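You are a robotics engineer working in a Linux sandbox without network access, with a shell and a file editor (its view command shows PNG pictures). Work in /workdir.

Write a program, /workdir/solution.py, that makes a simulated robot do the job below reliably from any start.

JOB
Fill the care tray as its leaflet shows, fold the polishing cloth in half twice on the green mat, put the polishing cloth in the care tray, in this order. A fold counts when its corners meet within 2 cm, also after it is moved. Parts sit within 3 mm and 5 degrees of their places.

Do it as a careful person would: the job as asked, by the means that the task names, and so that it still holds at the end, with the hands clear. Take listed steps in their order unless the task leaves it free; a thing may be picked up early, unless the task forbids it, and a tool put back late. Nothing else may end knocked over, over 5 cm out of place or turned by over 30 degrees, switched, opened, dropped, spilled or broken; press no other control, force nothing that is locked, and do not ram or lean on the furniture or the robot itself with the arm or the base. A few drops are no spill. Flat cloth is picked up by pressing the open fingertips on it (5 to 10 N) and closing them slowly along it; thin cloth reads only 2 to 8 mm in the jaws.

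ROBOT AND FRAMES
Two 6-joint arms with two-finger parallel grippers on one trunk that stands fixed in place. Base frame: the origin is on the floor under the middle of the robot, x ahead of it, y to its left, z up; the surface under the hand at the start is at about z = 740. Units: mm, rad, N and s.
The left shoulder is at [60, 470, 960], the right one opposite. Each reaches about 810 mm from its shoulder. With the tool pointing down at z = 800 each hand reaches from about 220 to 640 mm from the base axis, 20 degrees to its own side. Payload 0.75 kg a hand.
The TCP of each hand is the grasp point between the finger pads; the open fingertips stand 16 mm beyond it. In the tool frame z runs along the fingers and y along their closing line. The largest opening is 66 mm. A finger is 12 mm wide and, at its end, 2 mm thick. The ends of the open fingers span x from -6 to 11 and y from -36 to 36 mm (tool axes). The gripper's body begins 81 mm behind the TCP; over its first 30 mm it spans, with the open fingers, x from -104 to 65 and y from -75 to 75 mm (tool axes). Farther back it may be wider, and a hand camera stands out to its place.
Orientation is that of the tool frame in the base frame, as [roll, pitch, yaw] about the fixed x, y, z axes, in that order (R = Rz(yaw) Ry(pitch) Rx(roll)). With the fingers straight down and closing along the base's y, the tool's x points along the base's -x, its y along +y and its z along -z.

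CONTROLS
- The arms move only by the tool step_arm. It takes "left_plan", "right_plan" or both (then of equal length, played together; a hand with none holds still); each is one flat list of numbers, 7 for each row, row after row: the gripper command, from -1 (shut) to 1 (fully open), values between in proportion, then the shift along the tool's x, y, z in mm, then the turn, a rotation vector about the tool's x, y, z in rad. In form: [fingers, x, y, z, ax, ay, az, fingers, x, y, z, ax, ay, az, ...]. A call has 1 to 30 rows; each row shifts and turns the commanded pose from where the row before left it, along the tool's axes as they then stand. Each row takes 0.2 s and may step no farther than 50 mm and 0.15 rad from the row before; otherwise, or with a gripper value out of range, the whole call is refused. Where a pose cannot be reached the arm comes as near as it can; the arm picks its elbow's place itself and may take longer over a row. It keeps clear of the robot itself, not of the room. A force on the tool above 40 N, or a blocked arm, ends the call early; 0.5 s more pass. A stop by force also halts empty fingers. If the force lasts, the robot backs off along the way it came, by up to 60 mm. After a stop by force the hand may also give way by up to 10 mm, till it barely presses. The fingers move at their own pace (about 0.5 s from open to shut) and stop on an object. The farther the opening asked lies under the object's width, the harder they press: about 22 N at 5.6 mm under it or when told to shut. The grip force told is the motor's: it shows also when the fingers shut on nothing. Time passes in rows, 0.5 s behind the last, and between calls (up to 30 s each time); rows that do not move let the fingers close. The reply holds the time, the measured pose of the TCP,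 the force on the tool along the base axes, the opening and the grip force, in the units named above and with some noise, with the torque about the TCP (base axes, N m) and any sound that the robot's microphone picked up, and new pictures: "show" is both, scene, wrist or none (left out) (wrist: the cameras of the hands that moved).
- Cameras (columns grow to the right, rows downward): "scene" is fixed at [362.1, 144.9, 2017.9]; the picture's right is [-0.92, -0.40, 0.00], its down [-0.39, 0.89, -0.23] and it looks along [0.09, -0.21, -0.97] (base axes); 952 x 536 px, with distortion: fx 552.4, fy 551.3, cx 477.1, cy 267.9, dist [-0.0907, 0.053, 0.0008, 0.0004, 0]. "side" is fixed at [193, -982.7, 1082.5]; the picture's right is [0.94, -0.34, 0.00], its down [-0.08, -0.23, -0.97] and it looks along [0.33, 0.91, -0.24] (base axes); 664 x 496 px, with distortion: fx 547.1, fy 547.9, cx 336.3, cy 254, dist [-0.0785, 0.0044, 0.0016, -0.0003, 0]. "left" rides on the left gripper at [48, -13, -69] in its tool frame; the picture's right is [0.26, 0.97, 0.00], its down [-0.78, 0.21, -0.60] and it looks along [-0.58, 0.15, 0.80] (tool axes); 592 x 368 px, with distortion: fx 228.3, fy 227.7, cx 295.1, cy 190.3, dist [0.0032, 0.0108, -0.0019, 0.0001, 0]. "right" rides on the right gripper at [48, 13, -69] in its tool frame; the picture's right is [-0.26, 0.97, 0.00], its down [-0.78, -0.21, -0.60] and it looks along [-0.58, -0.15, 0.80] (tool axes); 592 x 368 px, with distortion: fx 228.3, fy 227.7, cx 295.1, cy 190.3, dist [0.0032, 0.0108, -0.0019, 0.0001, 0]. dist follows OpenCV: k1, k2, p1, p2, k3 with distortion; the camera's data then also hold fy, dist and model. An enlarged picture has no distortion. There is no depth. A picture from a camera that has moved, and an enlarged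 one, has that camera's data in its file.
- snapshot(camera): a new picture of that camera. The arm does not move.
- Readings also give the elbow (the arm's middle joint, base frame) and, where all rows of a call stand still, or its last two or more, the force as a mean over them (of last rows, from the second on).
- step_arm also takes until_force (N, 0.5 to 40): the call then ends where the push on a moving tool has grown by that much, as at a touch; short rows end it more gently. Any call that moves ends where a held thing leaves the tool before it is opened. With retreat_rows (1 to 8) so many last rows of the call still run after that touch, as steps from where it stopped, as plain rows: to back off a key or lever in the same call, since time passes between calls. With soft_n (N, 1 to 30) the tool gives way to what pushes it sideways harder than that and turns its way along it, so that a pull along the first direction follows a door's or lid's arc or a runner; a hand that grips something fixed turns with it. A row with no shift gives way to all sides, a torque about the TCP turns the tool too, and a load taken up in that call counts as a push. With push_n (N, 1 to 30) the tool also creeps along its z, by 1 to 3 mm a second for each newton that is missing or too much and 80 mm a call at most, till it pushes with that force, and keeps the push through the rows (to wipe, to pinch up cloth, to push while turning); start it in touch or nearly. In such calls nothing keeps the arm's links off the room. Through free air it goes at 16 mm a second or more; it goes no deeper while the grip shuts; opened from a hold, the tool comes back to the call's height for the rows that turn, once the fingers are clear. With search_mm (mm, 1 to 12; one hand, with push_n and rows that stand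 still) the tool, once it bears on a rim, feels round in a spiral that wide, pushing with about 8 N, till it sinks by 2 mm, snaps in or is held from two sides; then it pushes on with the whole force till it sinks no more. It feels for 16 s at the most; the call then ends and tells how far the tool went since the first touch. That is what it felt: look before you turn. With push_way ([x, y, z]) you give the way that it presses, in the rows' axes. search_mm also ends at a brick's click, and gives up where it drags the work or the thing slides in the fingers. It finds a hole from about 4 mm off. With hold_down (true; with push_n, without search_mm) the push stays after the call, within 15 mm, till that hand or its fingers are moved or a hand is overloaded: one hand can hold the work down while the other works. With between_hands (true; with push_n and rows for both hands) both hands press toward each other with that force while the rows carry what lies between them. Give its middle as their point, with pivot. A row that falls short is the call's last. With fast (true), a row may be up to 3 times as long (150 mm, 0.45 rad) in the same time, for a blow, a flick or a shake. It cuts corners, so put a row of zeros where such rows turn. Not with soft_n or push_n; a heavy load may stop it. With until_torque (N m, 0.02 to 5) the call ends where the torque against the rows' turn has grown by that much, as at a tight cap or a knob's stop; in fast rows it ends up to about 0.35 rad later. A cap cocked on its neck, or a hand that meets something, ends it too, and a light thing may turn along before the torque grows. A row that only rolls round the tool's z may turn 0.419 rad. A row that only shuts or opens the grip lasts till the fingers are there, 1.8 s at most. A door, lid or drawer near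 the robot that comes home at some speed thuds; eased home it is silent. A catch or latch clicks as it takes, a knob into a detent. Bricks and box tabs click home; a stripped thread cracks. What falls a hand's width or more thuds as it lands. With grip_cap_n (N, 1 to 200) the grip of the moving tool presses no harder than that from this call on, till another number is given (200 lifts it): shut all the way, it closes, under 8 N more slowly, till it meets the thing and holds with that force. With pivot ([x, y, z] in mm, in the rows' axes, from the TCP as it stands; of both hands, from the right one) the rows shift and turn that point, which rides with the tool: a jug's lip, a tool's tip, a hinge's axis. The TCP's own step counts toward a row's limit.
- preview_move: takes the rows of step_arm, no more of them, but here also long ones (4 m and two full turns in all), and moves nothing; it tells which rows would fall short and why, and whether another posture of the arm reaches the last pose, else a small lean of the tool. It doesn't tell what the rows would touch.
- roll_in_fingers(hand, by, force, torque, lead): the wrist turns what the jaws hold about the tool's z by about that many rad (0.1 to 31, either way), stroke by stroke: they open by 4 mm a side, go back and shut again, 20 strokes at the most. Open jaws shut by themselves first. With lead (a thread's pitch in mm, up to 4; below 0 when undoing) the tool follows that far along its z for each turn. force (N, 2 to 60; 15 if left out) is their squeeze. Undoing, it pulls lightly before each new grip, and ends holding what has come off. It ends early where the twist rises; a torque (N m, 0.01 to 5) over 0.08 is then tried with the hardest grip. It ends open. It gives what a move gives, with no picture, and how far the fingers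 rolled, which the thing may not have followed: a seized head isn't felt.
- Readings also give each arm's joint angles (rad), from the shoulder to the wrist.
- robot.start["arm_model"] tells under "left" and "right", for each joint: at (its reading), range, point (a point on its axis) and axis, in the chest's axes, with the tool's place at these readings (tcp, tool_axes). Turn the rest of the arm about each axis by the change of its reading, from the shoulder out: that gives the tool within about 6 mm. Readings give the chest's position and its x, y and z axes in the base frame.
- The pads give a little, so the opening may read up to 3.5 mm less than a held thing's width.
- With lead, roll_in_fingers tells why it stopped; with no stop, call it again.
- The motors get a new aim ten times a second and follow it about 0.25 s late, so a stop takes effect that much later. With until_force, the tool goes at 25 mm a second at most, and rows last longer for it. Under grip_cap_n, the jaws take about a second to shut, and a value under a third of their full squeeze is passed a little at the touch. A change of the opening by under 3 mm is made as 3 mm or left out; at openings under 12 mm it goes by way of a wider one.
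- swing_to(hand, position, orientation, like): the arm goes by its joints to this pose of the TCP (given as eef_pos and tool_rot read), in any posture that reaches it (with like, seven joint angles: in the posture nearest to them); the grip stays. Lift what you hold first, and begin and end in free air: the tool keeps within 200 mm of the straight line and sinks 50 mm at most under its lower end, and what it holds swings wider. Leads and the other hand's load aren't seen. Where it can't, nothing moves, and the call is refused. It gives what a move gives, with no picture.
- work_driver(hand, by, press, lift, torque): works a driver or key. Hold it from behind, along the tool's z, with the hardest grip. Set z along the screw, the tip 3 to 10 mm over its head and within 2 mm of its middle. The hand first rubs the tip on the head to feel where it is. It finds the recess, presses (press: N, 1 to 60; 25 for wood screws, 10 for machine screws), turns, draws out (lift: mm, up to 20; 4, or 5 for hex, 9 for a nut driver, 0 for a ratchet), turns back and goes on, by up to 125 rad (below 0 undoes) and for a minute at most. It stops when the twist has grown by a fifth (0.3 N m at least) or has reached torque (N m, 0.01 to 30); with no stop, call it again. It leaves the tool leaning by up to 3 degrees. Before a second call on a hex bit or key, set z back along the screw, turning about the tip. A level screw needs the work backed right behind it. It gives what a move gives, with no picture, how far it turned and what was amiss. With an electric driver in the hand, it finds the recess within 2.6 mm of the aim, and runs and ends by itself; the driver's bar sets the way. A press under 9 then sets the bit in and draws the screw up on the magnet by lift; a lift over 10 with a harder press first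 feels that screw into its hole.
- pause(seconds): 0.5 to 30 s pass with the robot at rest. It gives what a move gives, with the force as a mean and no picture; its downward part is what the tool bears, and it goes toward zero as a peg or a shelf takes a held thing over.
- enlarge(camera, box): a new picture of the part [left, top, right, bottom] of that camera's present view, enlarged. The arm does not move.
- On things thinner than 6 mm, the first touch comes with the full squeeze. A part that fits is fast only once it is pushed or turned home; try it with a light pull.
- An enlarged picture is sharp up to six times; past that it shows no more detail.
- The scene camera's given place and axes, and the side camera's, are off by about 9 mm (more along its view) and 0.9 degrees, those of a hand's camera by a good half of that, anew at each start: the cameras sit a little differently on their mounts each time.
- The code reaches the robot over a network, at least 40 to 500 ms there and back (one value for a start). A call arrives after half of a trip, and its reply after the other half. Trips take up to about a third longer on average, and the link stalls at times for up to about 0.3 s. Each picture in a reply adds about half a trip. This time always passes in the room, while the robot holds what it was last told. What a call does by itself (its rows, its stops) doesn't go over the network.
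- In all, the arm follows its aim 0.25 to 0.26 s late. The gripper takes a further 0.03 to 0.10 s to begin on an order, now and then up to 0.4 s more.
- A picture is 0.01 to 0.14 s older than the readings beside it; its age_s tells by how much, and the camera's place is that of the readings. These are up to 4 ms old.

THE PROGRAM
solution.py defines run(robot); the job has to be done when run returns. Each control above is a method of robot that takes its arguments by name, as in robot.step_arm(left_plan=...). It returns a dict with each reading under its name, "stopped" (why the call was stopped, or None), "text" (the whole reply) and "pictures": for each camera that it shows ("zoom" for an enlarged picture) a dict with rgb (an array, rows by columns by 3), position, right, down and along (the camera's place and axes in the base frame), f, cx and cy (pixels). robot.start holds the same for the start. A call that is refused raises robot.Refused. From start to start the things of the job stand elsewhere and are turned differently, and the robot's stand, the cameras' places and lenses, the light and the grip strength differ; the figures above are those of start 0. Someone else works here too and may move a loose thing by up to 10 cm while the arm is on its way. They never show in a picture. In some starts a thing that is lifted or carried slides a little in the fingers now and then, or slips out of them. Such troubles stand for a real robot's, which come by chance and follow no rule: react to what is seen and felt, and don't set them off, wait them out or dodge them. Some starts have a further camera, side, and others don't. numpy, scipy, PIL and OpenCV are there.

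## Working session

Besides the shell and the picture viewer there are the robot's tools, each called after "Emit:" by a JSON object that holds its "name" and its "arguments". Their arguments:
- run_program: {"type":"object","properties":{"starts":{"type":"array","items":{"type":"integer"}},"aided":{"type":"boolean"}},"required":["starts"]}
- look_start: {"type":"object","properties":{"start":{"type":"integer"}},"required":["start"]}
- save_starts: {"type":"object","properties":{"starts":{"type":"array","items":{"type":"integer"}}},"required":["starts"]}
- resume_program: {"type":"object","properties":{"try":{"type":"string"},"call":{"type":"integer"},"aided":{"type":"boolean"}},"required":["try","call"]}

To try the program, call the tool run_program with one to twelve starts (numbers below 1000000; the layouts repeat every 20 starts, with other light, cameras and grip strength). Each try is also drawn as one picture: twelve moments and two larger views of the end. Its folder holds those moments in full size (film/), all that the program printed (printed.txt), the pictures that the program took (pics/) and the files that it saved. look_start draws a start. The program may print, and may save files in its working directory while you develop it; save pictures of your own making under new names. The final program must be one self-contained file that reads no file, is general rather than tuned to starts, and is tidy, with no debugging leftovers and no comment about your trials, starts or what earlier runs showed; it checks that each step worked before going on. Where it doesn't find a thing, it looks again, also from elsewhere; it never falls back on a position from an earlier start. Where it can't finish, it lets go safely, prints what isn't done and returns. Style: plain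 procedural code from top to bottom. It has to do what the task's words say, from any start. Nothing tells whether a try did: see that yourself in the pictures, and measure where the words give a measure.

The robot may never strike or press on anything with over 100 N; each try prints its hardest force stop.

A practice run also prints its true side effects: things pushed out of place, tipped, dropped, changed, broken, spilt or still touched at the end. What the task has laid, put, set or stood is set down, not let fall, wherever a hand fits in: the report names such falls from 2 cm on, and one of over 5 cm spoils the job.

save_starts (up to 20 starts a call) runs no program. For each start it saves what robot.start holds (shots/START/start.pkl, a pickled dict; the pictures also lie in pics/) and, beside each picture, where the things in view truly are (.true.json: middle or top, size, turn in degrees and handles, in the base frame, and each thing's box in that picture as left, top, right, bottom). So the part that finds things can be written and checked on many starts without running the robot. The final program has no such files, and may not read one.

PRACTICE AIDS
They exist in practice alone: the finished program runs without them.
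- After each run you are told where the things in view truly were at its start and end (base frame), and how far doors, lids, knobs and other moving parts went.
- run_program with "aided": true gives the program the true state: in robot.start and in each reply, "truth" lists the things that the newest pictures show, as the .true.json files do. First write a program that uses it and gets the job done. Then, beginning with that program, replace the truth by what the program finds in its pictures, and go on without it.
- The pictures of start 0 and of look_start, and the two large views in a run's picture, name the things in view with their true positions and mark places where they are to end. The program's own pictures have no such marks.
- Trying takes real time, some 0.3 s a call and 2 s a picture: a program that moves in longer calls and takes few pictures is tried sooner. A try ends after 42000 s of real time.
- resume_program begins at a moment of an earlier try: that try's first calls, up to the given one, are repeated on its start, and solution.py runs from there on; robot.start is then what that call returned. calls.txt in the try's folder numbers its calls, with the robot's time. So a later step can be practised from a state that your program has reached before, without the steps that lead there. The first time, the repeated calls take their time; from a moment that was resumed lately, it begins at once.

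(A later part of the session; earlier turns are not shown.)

```bash
cd /workdir && cat devhook.py q1.py q3.py p3.py build.sh nn.sh sv.sh side.sh last.sh
```

```text
# ================================================================ development only
import pickle as _pickle, time as _time, traceback as _tb
np.set_printoptions(precision=2, suppress=True, linewidth=170)
import builtins as _b
def note(*a): _b.print(*a, file=open('notes.txt', 'a'))
class _Logger:
    def __init__(s, robot):
        s._r = robot; s.start = robot.start; s.Refused = robot.Refused; s.log = [('start', {}, s._pack(robot.start))]
    def _pack(s, r):
        d = dict(r); d['pictures'] = {}
        for c, p in (r.get('pictures') or {}).items():
            p = dict(p); p['png'] = cv2.imencode('.png', p.pop('rgb')[:, :, ::-1], [cv2.IMWRITE_PNG_COMPRESSION, 1])[1]; d['pictures'][c] = p
        return d
    def __getattr__(s, name):
        def f(**kw):
            r = getattr(s._r, name)(**kw)
            if r.get('stopped') and 'as was asked' not in r['stopped']: note('   !!', len(s.log), r['stopped'][:110])
            s.log.append((name, kw, s._pack(r))); return r
        return f
def _truth(r): return {t['name'].replace('touch up ', '').replace('filler ', '') + ('_top' if 'top' in t else ''): t for t in r.get('truth', [])}
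_run = run
def run(robot):
    if getattr(robot, 'replaying', False) is True: return _run(robot)
    lg = _Logger(robot); t = _time.process_time()
    try: _run(lg)
    except Exception: _tb.print_exc()
    finally:
        _pickle.dump(lg.log, open('log.pkl', 'wb')); print('cpu', round(_time.process_time() - t, 1))
def _save(w, name):
    d = dict(vars(w)); n = len(w.robot.log) - 1 + getattr(w, 'calls0', 0); d.pop('robot'); d.pop('reading'); d['calls0'] = n
    _pickle.dump(d, open(f'ckpt_{name}.pkl', 'wb')); note('checkpoint', name, 'after call', n)
def _load(robot, run, name):
    import glob
    w = SimpleNamespace(**_pickle.load(open(glob.glob(f'/workdir/runs/{run}/ckpt_{name}.pkl')[0], 'rb')))
    w.robot, w.reading = robot, robot.start
    for a in w.arms.values(): vars(a).setdefault('holds', None); vars(a).setdefault('held', None); vars(a).setdefault('load', 0.0)
    vars(w).setdefault('casts', {}); vars(w).setdefault('misses', [])
    return w
def _snap(w, cam='scene', around=None):
    if around is None: return call(w, 'snapshot', camera=cam)
    v = make_view(w.sidepic, cam) if cam == 'side' else w.lenses[cam]
    v.pose = v.told
    px = project(v, around); size = np.array(v.rgb.shape[1::-1]); half = size / 2 * np.clip((np.ptp(px, axis=0) / size).max(), 1 / 6, 0.9)
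    mid = np.clip((px.min(0) + px.max(0)) / 2, half, size - half)
    return call(w, 'enlarge', camera=cam, box=[float(x) for x in np.r_[mid - half, mid + half]])
def _state(w, hands=HANDS):
    return ' '.join(f"{h[0]}: p{true_pose(w, h)[:3, 3].round(1)} F{np.array(w.reading[h + '_force'])} gap {w.reading[h + '_finger_gap']} {w.reading[h + '_finger_force']}" for h in hands)
def _mine(w, r, p):
    m = _truth(r).get('green mat_top'); w.true_mat = m['top'] if m else w.true_mat
    return carry(mat_pose(w), np.array(p, float) - w.true_mat + [0, 0, 2])
def _corners(w, tag=''):
    r = _snap(w, 'scene', carry(mat_pose(w), oblong((0, -100, 0), (200, 330), 2)[:, 0])); c = _truth(r).get('polishing cloth')
    if c is None: note(tag, 'cloth not seen'); return None
    C = _mine(w, r, c['own_corners']); w.hull = _mine(w, r, c['corners']); note(tag, C.round().astype(int).tolist(), 'hull', w.hull[:, :2].round().astype(int).tolist(), c['top_z'], c['lies_open']); return C
def _side(w):
    if w.sidepic is not None: _snap(w, 'side', carry(mat_pose(w), oblong((0, -100, 50), (200, 200), 2)[:, 0]))

def _last_truth(w):
    for _, _, r in w.robot.log[::-1]:
        if r.get('pictures'): return r
def _judge(w, tag, snap=False):
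    if 'truth' not in w.robot.start: return
    if snap: _snap(w, 'scene', carry(mat_pose(w), oblong((0, 0, 0), (200, 220), 2)[:, 0]))
    r = _last_truth(w); c = _truth(r).get('polishing cloth')
    if c is None: note(tag, 'cloth not seen'); return
    C = _mine(w, r, c['own_corners']); d = lambda a, b: (C[a] - C[b]).round().astype(int).tolist(); n = lambda a, b: round(float(np.linalg.norm(C[a] - C[b])))
    if tag == 'FOLD1': note(tag, 'gaps', n(0, 3), n(1, 2), d(0, 3), d(1, 2), 'top', c['top_z'])
    else: note(tag, 'worst', max(n(a, b) for a in range(4) for b in range(a)), 'from FR: NR', d(1, 2), 'NL', d(0, 2), 'FL', d(3, 2), 'top', c['top_z'])
    if tag == 'BAY': note('   hull in bay', (carry(np.linalg.inv(tray_pose(w)), _mine(w, r, c['corners']))[:, :2] - BAY_MIDDLE).round().tolist())
def _hang(w):
    if 'truth' not in w.robot.start: return
    r = _snap(w, 'scene', carry(mat_pose(w), oblong((0, 0, 80), (200, 220), 2)[:, 0])); c = _truth(r).get('polishing cloth')
    if c is None: return
    C = _mine(w, r, c['own_corners']); note('   HANG near, far', [round(true_pose(w, h)[2, 3] - C[k, 2]) for h, k in (('left', 0), ('left', 3), ('right', 1), ('right', 2))])
def _fake(w):
    w.seated = list(PARTS); w.parts = {n: hole_pose(w, n) for n in PARTS}
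    for _, _, r in w.robot.log:
        m = _truth(r).get('green mat_top')
        if m: w.true_mat = m['top']

def _film(w, hand):
    if not getattr(w, 'film', False): return
    p = true_pose(w, hand)[:3, 3]; note('   film', _state(w, [hand]))
    _snap(w, 'side', np.array([p + (x, y, z) for x in (-110, 110) for y in (-60, 60) for z in (-90, 50)])); _judge(w, '   now')
def _sidepic(w):
    import json
    d = json.load(open('/workdir/runs/033_start12/pics/000_side.json')); L = _pickle.load(open('/workdir/runs/033_start12/log.pkl', 'rb'))
    p = dict(L[0][2]['pictures']['side']); p['rgb'] = cv2.imdecode(p['png'], 1); w.sidepic = p; w.film = True

def _start_no():
    import os
    return int(os.getcwd().split('start')[-1].split('_')[0])
def _own(w):
    r = _snap(w, 'scene', carry(mat_pose(w), oblong((-60, 0, 0), (140, 200), 2)[:, 0])); c = _truth(r).get('polishing cloth')
    return _mine(w, r, c['own_corners'])
TRIALS = [('side', 36, 8, 0.3, True), ('side', 36, 8, 0.3, False), ('far', 36, 8, 0.3, True), ('far', 36, 8, 0.3, False)]
def run(robot):
    w = begin(robot)
    survey(w); _fake(w); _save(w, 'survey')
    fold_first(w); _save(w, 'fold1')
    if _start_no() == 12: _sidepic(w)
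    fold_second(w); _save(w, 'fold2')
    stow_cloth(w, *TRIALS[_start_no() % len(TRIALS)])
def run(robot):
    w = _load(robot, '047_start12', 'fold2'); _sidepic(w)
    stow_cloth(w, 'near', 36, 8, 0.5, True)

def run(robot):
    w = begin(robot)
    survey(w); _save(w, 'survey')
    for name in PARTS:
        persist(w, name, bring_to_tray, name)
        _save(w, name.replace(' ', '_'))
    look_over(w); _save(w, 'parts')
#!/bin/bash
cd /workdir; cat s[0-8]_*.py "$@" devhook.py > solution.py; python3 -m py_compile solution.py
#!/bin/bash
# notes of the newest run (all its starts), filtered by an optional pattern
cd /workdir; n=$(ls runs | tail -1 | cut -d_ -f1); for d in runs/${2:-$n}_*; do echo "== $d"; grep -E "${1:-.}" $d/notes.txt | cut -c1-190; grep -E "Error|Stuck|Setback|not done" $d/printed.txt | cut -c1-160; done
#!/bin/bash
# side zooms + last scene zoom of the newest run, small
cd /workdir; d=$(ls -d runs/* | tail -1); python3 - "${1:-$d}" <<'PY'
import sys,pickle,cv2
from montage import montage
L=pickle.load(open(sys.argv[1]+'/log.pkl','rb'))
P=[(kw['camera'],cv2.imdecode(list(r['pictures'].values())[0]['png'],1)) for n,kw,r in L if n=='enlarge']
ims=[im for c,im in P[:-1] if c!='scene'][-5:]+[P[-1][1][:,120:-120]]
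montage([cv2.resize(im,None,fx=300/im.shape[0],fy=300/im.shape[0],interpolation=cv2.INTER_AREA) for im in ims],4 if len(ims)<5 else 3,'v/a.png')
PY
#!/bin/bash
# montage of the side zooms (and last scene zoom) of the newest run
cd /workdir; d=$(ls -d runs/* | tail -1); python3 - "$d" "${1:-4}" <<'PY'
import sys,pickle,cv2
from montage import montage
L=pickle.load(open(sys.argv[1]+'/log.pkl','rb'))
P=[(kw['camera'],cv2.imdecode(list(r['pictures'].values())[0]['png'],1)) for n,kw,r in L if n=='enlarge']
ims=[im for c,im in P[:-1] if c in('side','left')]+[P[-1][1]]
montage([cv2.resize(im,None,fx=300/im.shape[0],fy=300/im.shape[0],interpolation=cv2.INTER_AREA)[:,:430] if im.shape[1]<700 else cv2.resize(im[:,120:-120],None,fx=300/im.shape[0],fy=300/im.shape[0],interpolation=cv2.INTER_AREA) for im in ims],int(sys.argv[2]),'v/a.png')
PY
#!/bin/bash
# montage of the last N pictures of the newest run
cd /workdir; d=$(ls -d runs/* | tail -1); python3 - "$d" "${1:-12}" "${2:-3}" <<'PY'
import sys,glob,cv2
from montage import montage
fs=[f for f in sorted(glob.glob(sys.argv[1]+'/pics/*.png'),key=lambda f:int(f.split('/')[-1].split('_')[0])) if '/000_' not in f][-int(sys.argv[2]):]
import numpy as np
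ims=[]
for f in fs:
    im=cv2.imread(f); s=min(520/im.shape[1],350/im.shape[0]); ims.append(cv2.resize(im,None,fx=s,fy=s,interpolation=cv2.INTER_AREA))
montage(ims,int(sys.argv[3]),'v/a.png')
PY
```

```bash
cd /workdir && cat s2_eye.py s3_survey.py
```

```text
# ---------------------------------------------------------------- cameras

def make_view(picture, name):
    """A picture with its lens, in log colours. Its pose has the axes right, down and along."""
    axes = squared_up(np.array([picture["right"], picture["down"], picture["along"]]).T)
    rgb = np.ascontiguousarray(picture["rgb"][:, :, :3])
    log = np.log(cv2.GaussianBlur(rgb.astype(np.float32), (0, 0), 0.7) + 12)
    red, green, blue = np.moveaxis(log, -1, 0)
    return SimpleNamespace(
        name=name, told=frame(picture["position"], axes), pose=None, joints=None,
        focal=np.array([picture["f"], picture.get("fy", picture["f"])]), centre=np.array([picture["cx"], picture["cy"]]),
        dist=np.array(picture.get("dist", np.zeros(5)), float), rgb=rgb, hidden=np.zeros(rgb.shape[:2], bool),
        log=log, likeness={}, tint=np.stack([0.6 * green, red - green, blue - green], -1))


def project(view, points):
    local = (np.asarray(points, float) - view.pose[:3, 3]) @ view.pose[:3, :3]
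    x, y = np.moveaxis(local[..., :2] / np.maximum(local[..., 2:], 1e-3), -1, 0)
    k1, k2, p1, p2, k3 = view.dist
    r = np.minimum(x * x + y * y, 4)
    stretch = 1 + r * (k1 + r * (k2 + r * k3))
    bent = [x * stretch + 2 * p1 * x * y + p2 * (r + 2 * x * x), y * stretch + 2 * p2 * x * y + p1 * (r + 2 * y * y)]
    return np.stack(bent, -1) * view.focal + view.centre


def sample(image, pixels):
    """The image's values at these pixels; NaN outside it."""
    flat = np.clip(pixels, -9, 9999).astype(np.float32).reshape(-1, 2)
    padded = np.resize(flat, (len(flat) // 1000 + 1, 1000, 2))
    values = cv2.remap(image.astype(np.float32, copy=False), padded, None, cv2.INTER_LINEAR,
                       borderMode=cv2.BORDER_CONSTANT, borderValue=(np.nan,) * 4)
    return values.reshape((-1,) + image.shape[2:])[:len(flat)].reshape(pixels.shape[:-1] + image.shape[2:])


def hide(view, points, margin=2):
    """Mark the pixels that a convex body with these corners covers."""
    local = (points - view.pose[:3, 3]) @ view.pose[:3, :3]
    near, far = points[local[:, 2] < 5], points[local[:, 2] >= 5]
    if len(far) < 3:
        return
    share = (local[local[:, 2] >= 5, 2] - 5)[:, None] / (local[local[:, 2] >= 5, 2][:, None] - local[local[:, 2] < 5, 2])
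    cut = (far[:, None] + share[..., None] * (near - far[:, None])).reshape(-1, 3)
    outline = cv2.convexHull(np.clip(project(view, np.vstack([far, cut])), -2e4, 2e4).round().astype(np.int32))
    mask = cv2.fillConvexPoly(np.zeros(view.hidden.shape, np.uint8), outline, 1)
    view.hidden |= cv2.dilate(mask, np.ones((2 * margin + 1,) * 2, np.uint8)) > 0


def finger_blocks(gap):
    """The corners of the convex pieces of both fingers, in the tip frame."""
    levels = [(0, -5, 5, 0, 2), (-43, -22, 15, 4.5, 23), (-52, -26, 21, 5, 27), (-64, -30, 24, 6, 27), (-97, -25, 15, 8, 27)]
    rings = [np.array([(x, gap / 2 + y, z) for x in level[:2] for y in level[2:]]) for z, *level in levels]
    return [np.vstack(pair) * [1, side, 1] for side in (1, -1) for pair in zip(rings, rings[1:])]


def place_view(w, view):
    if view.name == "scene":
        view.pose = nudged(view.told, w.state[SCENE])
    else:
        view.pose = true_pose(w, view.name, view.joints) @ w.arms[view.name].lens


def loosen(w, hand, kept):
    """Keep only this share of the arm's passing error, which the model of its joints leaves out."""
    slack = np.arange(UNKNOWNS)[ARM[hand]][18:]
    w.state[slack] *= kept
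    w.spread[slack] *= kept
    w.spread[:, slack] *= kept
    w.spread[slack, slack] += (1 - kept ** 2) * SLACK_SPREAD ** 2


def look(w, name, around=None):
    """A new picture from that camera; enlarged on the points `around`, if given."""
    if around is None:
        view = make_view(call(w, "snapshot", camera=name)["pictures"][name], name)
    else:
        whole = w.lenses[name]
        whole.joints = None
        place_view(w, whole)
        pixels, size = project(whole, around), np.array(whole.rgb.shape[1::-1])
        half = size / 2 * np.clip((np.ptp(pixels, axis=0) / size).max(), 1 / 6, 0.9)
        middle = np.clip((pixels.min(0) + pixels.max(0)) / 2, half, size - half)
        box = [float(value) for value in np.r_[middle - half, middle + half]]
        view = make_view(call(w, "enlarge", camera=name, box=box)["pictures"]["zoom"], name)
    if name == "scene":
        place_view(w, view)
        return view
    arm, view.joints = w.arms[name], read_joints(w, name)
    pose = chain(arm, view.joints)[0]
    if arm.last_look is not None:
        travel = difference(pose, arm.last_look)
        loosen(w, name, np.exp(-np.linalg.norm(travel[:3]) / 150 - np.linalg.norm(travel[3:]) - 0.01))
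    arm.last_look = pose
    place_view(w, view)
    for block in finger_blocks(w.reading[name + "_finger_gap"]):
        hide(view, carry(view.pose @ np.linalg.inv(arm.lens), block), int(2 + view.focal[0] / 200))
    return view


# ---------------------------------------------------------------- edges
# An outline is an array of rows: a point on an edge, the way along the edge, the way inward.

def straight(start, end, inward, count):
    start, end = np.array(start, float), np.array(end, float)
    points = start + (end - start) * ((np.arange(count) + 1) / (count + 1))[:, None]
    return np.stack(np.broadcast_arrays(points, unit(end - start), np.array(inward, float)), 1)


def oblong(middle, half, count):
    corners = np.array(middle, float) + np.array([(1, 1, 0), (-1, 1, 0), (-1, -1, 0), (1, -1, 0)]) * [*half, 0]
    return np.vstack([straight(a, b, np.cross(UP, unit(b - a)), count) for a, b in zip(corners, np.roll(corners, -1, 0))])


def ring(middle, radius, count):
    outward = np.array([heading(angle) for angle in np.arange(count) * 2 * np.pi / count])
    return np.stack([middle + radius * outward, np.cross(UP, outward), -outward], 1)


def carry_outline(pose, outline):
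    return outline @ pose[:3, :3].T + np.array([1, 0, 0])[:, None] * pose[:3, 3]


def find_edges(view, shade, outline, reach, least):
    """Search across an outline for the largest rise of `shade` toward its inside.

    A shade of several channels is searched for the largest change. Returns the pixels found,
    the normals there, and which rows were found and which could be seen at all."""
    points = outline[:, 0]
    pixels = project(view, points)
    along = unit(project(view, points + 0.1 * outline[:, 1]) - pixels)
    normals = along[:, ::-1] * [-1, 1]
    normals *= np.sign(((project(view, points + 0.1 * outline[:, 2]) - pixels) * normals).sum(1))[:, None]
    width = 4 + int(min(reach, 16) / 4)
    offsets = np.arange(-int(2 * reach) - width, int(2 * reach) + width + 1) / 2
    line = pixels[:, None] + offsets[:, None] * normals[:, None]
    masked = np.where(view.hidden.reshape(view.hidden.shape + (1,) * (shade.ndim - 2)), np.float32(np.nan), shade)
    profile = sum(sample(masked, line + k * along[:, None]) for k in (-1, 0, 1)) / 3
    taps = np.arange(-width, width + 1)
    kernel = taps * np.exp(-2.0 * (taps / width) ** 2)
    rise = np.lib.stride_tricks.sliding_window_view(profile, len(kernel), axis=1) @ (kernel / kernel[taps > 0].sum())
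    rise = np.nan_to_num(np.linalg.norm(rise, axis=2) if rise.ndim == 3 else rise, nan=-9)
    rows, best = np.arange(len(points)), np.clip(rise.argmax(1), 1, rise.shape[1] - 2)
    before, peak, after = (rise[rows, best + k] for k in (-1, 0, 1))
    visible = (rise[:, rise.shape[1] // 2] > -9) & ((points - view.pose[:3, 3]) @ view.pose[:3, 2] > 20)
    found = (peak > least) & (peak >= np.maximum(before, after)) & (np.minimum(before, after) > -9)
    across = offsets[best + width] + 0.25 * (before - after) / np.minimum(before - 2 * peak + after, -1e-9) * found
    return pixels + across[:, None] * normals, normals, found, visible


def edge_slopes(view, points, normals):
    """How many pixels an edge moves across itself for each mm that its point moves."""
    pixels = project(view, points)
    return np.stack([((project(view, points + 0.1 * axis) - pixels) * normals).sum(1) for axis in np.eye(3)], 1) * 10


def twist_slopes(slopes, points, origin):
    return np.hstack([slopes, np.cross(points - origin, slopes)])


def robust_step(slopes, misses, scale, stiffness, offset):
    """One Gauss-Newton step that gives little weight to large misses, and the new stiffness."""
    weights = 1 / (1 + (misses / scale) ** 2) ** 2 / max(scale, 0.8) ** 2
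    stiffer = stiffness + slopes.T @ (slopes * weights[:, None])
    return np.linalg.solve(stiffer, slopes.T @ (weights * misses) - stiffness @ offset), stiffer


def reaches(first):
    """Search widths in pixels, shrinking from the first one."""
    return [first * 0.6 ** k for k in range(12) if first * 0.6 ** k > 3] + [3, 2]


# ---------------------------------------------------------------- calibration on mat and tray

def bench_z(w):
    return w.state[2]


def mat_pose(w):
    return frame(w.state[:3], turn(UP * w.state[3]))


def tray_pose(w):
    return frame([*w.state[4:6], bench_z(w)], turn(UP * w.state[6]))


def hole_pose(w, name):
    """The pose of that part when it sits in its hole."""
    return tray_pose(w) @ frame((*PARTS[name]["hole"], INSERT_TOP - HOLE_DEPTH))


def hole_outline(name):
    part = PARTS[name]
    middle = np.array([*part["hole"], INSERT_TOP])
    if "box" in part:
        return oblong(middle, np.add(part["box"], CLEARANCE), 6)
    return ring(middle, part["width"] / 2 + CLEARANCE, 12 + round(part["width"] / 2))


def rim_outline(eye):
    """Where the tray's red walls end, for a camera at `eye` in the tray's frame."""
    foot, top = (oblong(UP * height, TRAY_HALF, 30) for height in (0, TRAY_TOP))
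    inner = oblong(UP * TRAY_TOP, np.subtract(TRAY_HALF, TRAY_WALL), 30) * [[1], [1], [-1]]
    facing = ((eye - top[:, 0]) * top[:, 2]).sum(1) < 0
    return np.vstack([foot[facing], inner[facing], top[~facing]])


def landmark_edges(w, view, kind, reach):
    """The found edges of the mat, the tray's rim or its empty holes: points, pixels, normals, number in sight."""
    red, green, blue = np.moveaxis(view.log, -1, 0)
    if kind == "mat":
        outline = carry_outline(mat_pose(w), oblong(UP * MAT_TOP, MAT_HALF, 60))
        outline = outline[unit(view.pose[:3, 3] - outline[:, 0])[:, 2] > 0.42]
        shade = np.where(red - blue > 0.25, np.float32(np.nan), green - 0.3 * red - 0.7 * blue)
    elif kind == "rim":
        outline = carry_outline(tray_pose(w), rim_outline(carry(np.linalg.inv(tray_pose(w)), view.pose[:3, 3])))
        shade = red - green
    else:
        outline = carry_outline(tray_pose(w), np.vstack([hole_outline(name) for name in PARTS if name not in w.seated]))
        shade = -(red + green) / 2
    pixels, normals, found, visible = find_edges(view, shade, outline, reach, 0.05)
    return outline[found, 0], pixels[found], normals[found], visible.sum()


def calibrate(w, view, kinds, reach):
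    """Refine the unknowns on one picture. Keeps them as they were if its edges do not fit."""
    before, stiffness = w.state.copy(), np.linalg.inv(w.spread)
    for width in reaches(reach):
        edges = [landmark_edges(w, view, kind, width) for kind in kinds]
        local = [carry(np.linalg.inv(mat_pose(w) if kind == "mat" else tray_pose(w)), found[0])
                 for kind, found in zip(kinds, edges)]
        for scale in (width, width / 2, width / 3):
            rows, misses = [], []
            for kind, own, (_, pixels, normals, _) in zip(kinds, local, edges):
                pose = mat_pose(w) if kind == "mat" else tray_pose(w)
                points = carry(pose, own)
                slopes, row = edge_slopes(view, points, normals), np.zeros((len(points), UNKNOWNS))
                row[:, [0, 1, 2, 3] if kind == "mat" else [4, 5, 2, 6]] = \
                    twist_slopes(slopes, points, pose[:3, 3])[:, [0, 1, 2, 5]]
                if view.name == "scene":
                    row[:, SCENE] = -twist_slopes(slopes, points, view.pose[:3, 3])
                else:
                    tip = (view.pose @ np.linalg.inv(w.arms[view.name].lens))[:3, 3]
                    row[:, ARM[view.name]] = -twist_slopes(slopes, points, tip) @ error_twists(w, view.name, view.joints)
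                rows.append(row)
                misses.append(((pixels - project(view, points)) * normals).sum(1))
            misses = np.concatenate(misses)
            step, stiffer = robust_step(np.vstack(rows), misses, scale, stiffness, w.state - before)
            w.state = w.state + step
            place_view(w, view)
    good, visible = (np.abs(misses) < (1.6 if "rim" in kinds else 0.9)).sum(), sum(found[3] for found in edges)
    if good < 12 or good < 0.5 * visible:
        w.state = before
        place_view(w, view)
        return False
    w.spread = np.linalg.inv(stiffer)
    w.parts.update({name: hole_pose(w, name) for name in w.seated})
    return True


def find_lens(w, hand):
    """Find where the hand's camera sits from the open fingertips, seen against a bright ground."""
    arm, outline = w.arms[hand], []
    for side in (1, -1):
        y = w.reading[hand + "_finger_gap"] / 2
        outline += [straight((5, y * side, 0), (-5, y * side, 0), (0, 0.3 * side, -1), 14),
                    straight((5, (y + 1.8) * side, 0), (7.6, (y + 7.6) * side, -13), (-1, 0, 0), 14),
                    straight((-5, y * side, 0), (-9.8, (y + 1.4) * side, -13), (0, side, 0), 14)]
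    outline, told = np.vstack(outline), arm.lens
    view = look(w, hand, carry(true_pose(w, hand), [(x, y, 0) for x in (-22, 22) for y in (-50, 50)]))
    view.hidden[:] = False
    view.pose = told
    shade = np.exp(view.log[..., 0]) / -255
    shifts = np.mgrid[-12:13:1.5, -12:13:1.5, -12:13:1.5].reshape(3, -1).T
    inward = unit(np.cross(outline[:, 0] - told[:3, 3], outline[:, 1]))
    inward *= 1.2 * np.sign((inward * outline[:, 2]).sum(1))[:, None]
    contrast = np.nan_to_num(sample(shade, project(view, outline[:, 0] + inward - shifts[:, None]))
                             - sample(shade, project(view, outline[:, 0] - inward - shifts[:, None])))
    view.pose = shifted(told, shifts[np.minimum(contrast, 0.3).sum(1).argmax()])
    stiffness = np.diag(1 / np.r_[[5.0] * 3, np.radians([0.35] * 3)] ** 2)
    for width in reaches(9):
        pixels, normals, found, _ = find_edges(view, shade, outline, width, 0.08)
        points, pixels, normals = outline[found, 0], pixels[found], normals[found]
        for scale in (width, width / 2):
            misses = ((pixels - project(view, points)) * normals).sum(1)
            slopes = -twist_slopes(edge_slopes(view, points, normals), points, view.pose[:3, 3])
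            view.pose = nudged(view.pose, robust_step(slopes, misses, scale, stiffness, difference(view.pose, told))[0])
    if (np.abs(misses) < 1).sum() < 0.7 * len(outline):
        return False
    arm.lens = view.pose
    return True


# ---------------------------------------------------------------- finding the bench

def begin(robot):
    """Everything that the program knows: the arms, the cameras, and the unknowns with their spread."""
    start = robot.start
    w = SimpleNamespace(robot=robot, reading=start, arms={hand: make_arm(start, hand) for hand in HANDS},
                        lenses={name: make_view(start["pictures"][name], name) for name in ("scene",) + HANDS},
                        state=np.zeros(UNKNOWNS), seated=[], parts={}, casts={}, misses=[])
    arm_spread = np.r_[np.radians([1.2, 1.0, 1.0, 2.0, 2.0, 2.0, 0.4, 0.4, 0.4]), [1.5] * 6, np.radians([0.5] * 3), SLACK_SPREAD]
    w.spread = np.diag(np.r_[40, 40, 2, 0.1, 40, 40, 0.1, [8] * 3, np.radians([0.8] * 3), arm_spread, arm_spread] ** 2)
    w.state[2] = BENCH_Z
    for hand in HANDS:
        w.arms[hand].lens = np.linalg.inv(read_pose(w, hand)) @ w.lenses[hand].told
    return w


def ground_grid(middle, half, step, height):
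    """Points of a level grid: rows run along x, columns along y."""
    xs, ys = (np.arange(-half[k], half[k] + step / 2, step) + middle[k] for k in (0, 1))
    return np.stack(np.broadcast_arrays(xs[:, None], ys[None], float(height)), -1)


def colours_at(view, points):
    """Log colours at these points; NaN where they are hidden or out of the picture."""
    return sample(np.where(view.hidden[..., None], np.float32(np.nan), view.log), project(view, points))


def is_yellow(colours):
    red, green, blue = np.moveaxis(colours, -1, 0)
    return (green - blue > 0.42) & (np.abs(red - green - 0.1) < 0.2) & (green - blue > 2.2 * (red - green))


def largest_patch(mask):
    labels, count = ndimage.label(mask)
    return labels == 1 + np.bincount(labels.ravel())[1:].argmax() if count else mask


def find_mat(w, view):
    grid = ground_grid((500, 0), (400, 700), 4, bench_z(w))
    colours = colours_at(view, grid)
    red, green, blue = np.moveaxis(ndimage.uniform_filter(np.nan_to_num(colours), (3, 3, 1)), -1, 0)
    patch = 2 * green - red - blue > 0.17
    patch = largest_patch(ndimage.binary_opening(ndimage.binary_closing(patch, iterations=2), iterations=5))
    if patch.sum() * 16 < 2.8 * np.prod(MAT_HALF):
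        return False
    middle, _, angle = cv2.minAreaRect(grid[patch][:, :2].astype(np.float32))
    w.state[[0, 1, 3]] = *middle, wrap(np.radians(angle), np.pi / 2)
    found = calibrate(w, view, ["mat"], 8)
    learn_cast(w, view)
    return found


def find_tray(w, view):
    """Match the tray's red rim, tan insert and white bay."""
    step, best = 4, (0, None, None)
    grid = ground_grid((480, -250), (450, 650), step, bench_z(w) + INSERT_TOP)
    red, green, blue = np.moveaxis(np.nan_to_num(colours_at(view, grid)), -1, 0)
    seen = np.stack([red - green > 0.24, (red - blue > 0.25) & (red - green < 0.27) & (green - blue < 0.55),
                     (np.abs(red - blue) < 0.22) & (green > np.median(green[green > 0]) + 0.5)], -1).astype(np.float32)
    local = ground_grid((0, 0), (200, 200), step, 0)
    for yaw in np.radians(np.arange(-180, 180, 5)):
        x, y, _ = np.moveaxis(local @ turn(UP * yaw), -1, 0)
        inset = np.minimum(TRAY_HALF[0] - np.abs(x), TRAY_HALF[1] - np.abs(y))
        zones = np.stack([(inset > -3) & (inset < 9), (inset > 9) & (x < -50), (inset > 14) & (x > -40)], -1)
        match = cv2.matchTemplate(seen, (zones / zones.sum((0, 1))).astype(np.float32), cv2.TM_CCORR)
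        if match.max() > best[0]:
            best = match.max(), np.add(np.unravel_index(match.argmax(), match.shape), len(local) // 2), yaw
    if best[0] < 1.7:
        return False
    w.state[4:7] = *grid[tuple(best[1])][:2], best[2]
    w.spread[TRAY], w.spread[:, TRAY] = 0, 0
    return follow_tray(w, 8.0)


def follow_tray(w, doubt=3.0):
    """Fit the tray's rim in an enlarged picture, allowing for a shift of about that many mm."""
    w.spread[TRAY, TRAY] += np.diag([doubt, doubt, doubt / 130]) ** 2
    view = look(w, "scene", carry(tray_pose(w), oblong(UP * TRAY_TOP, np.add(TRAY_HALF, 25), 2)[:, 0]))
    return calibrate(w, view, ["rim"], (doubt + 3) * pixels_per_mm(view, tray_pose(w)[:3, 3]))


def go_high(w, hand, goal, height=170.0, stride=40.0):
    """Go to a pose by way of free air above the things on the bench."""
    here, level = true_pose(w, hand), bench_z(w) + height
    path = [shifted(pose, UP * (level - pose[2, 3])) for pose in (here, goal) if pose[2, 3] < level - 5]
    return glide(w, {hand: path + [goal]}, stride)


def calibrate_arm(w, hand):
    """Look at the fingertips over the cloth, then at the mat and tray from several postures."""
    side, arm = SIDE[hand], w.arms[hand]

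    def over_mat(x, y, height, yaw, lean, side_lean=0):
        axes = hand_axes(*np.radians([-side * yaw, lean, side * side_lean]))
        return frame(carry(mat_pose(w), (x, side * y, height)), axes)

    for x, y, lean in [(-80, 40, 12), (-60, 60, 22), (-110, 20, 25), (-90, 80, 30), (-100, 0, 35)]:
        if within_reach(w, hand, over_mat(x, y, 90, 35, lean)):
            go_high(w, hand, over_mat(x, y, 90, 35, lean))
            if find_lens(w, hand):
                break
    else:
        raise Stuck(f"the {hand} fingertips could not be made out")
    postures = [(-170, 90, 150, 0, 0), (-140, 40, 110, 50, 15), (-170, 110, 210, -20, 10, 10), (-110, 200, 150, 80, 0),
                (-190, 260, 170, 25, -5, -10), (-60, 300, 160, 120, -5), (-40, 200, 170, 35, 22), (-200, 330, 150, 55, 8),
                (-150, 230, 150, -15, 0), (-10, 330, 190, 75, 5, -15)]
    fitted = 0
    for posture in postures:
        if within_reach(w, hand, over_mat(*posture)):
            go_high(w, hand, over_mat(*posture), 140)
            kinds = ["mat", "holes"] if hand == "right" and fitted >= 2 else ["mat"]
            view = look(w, hand)
            fitted += calibrate(w, view, kinds, [36, 14, 8, 5][min(fitted, 3)])
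            if fitted == 2:
                learn_cast(w, view)
    if fitted < 4:
        raise Stuck(f"the {hand} camera could not make out the mat")


def survey(w):
    glide(w, {hand: [park_pose(w, hand)] for hand in HANDS}, 45, {hand: OPEN for hand in HANDS})
    for finder, thing in ((find_mat, "green mat"), (find_tray, "care tray")):
        for attempt in range(4):
            if finder(w, look(w, "scene")):
                break
            aside = np.array([-40.0, 40.0, 20.0]) * (attempt + 1)
            glide(w, {hand: [shifted(park_pose(w, hand), aside * [1, SIDE[hand], 1])] for hand in HANDS})
        else:
            raise Stuck(f"the {thing} was not found")
    for hand in HANDS:
        calibrate_arm(w, hand)
        go_high(w, hand, park_pose(w, hand))
```

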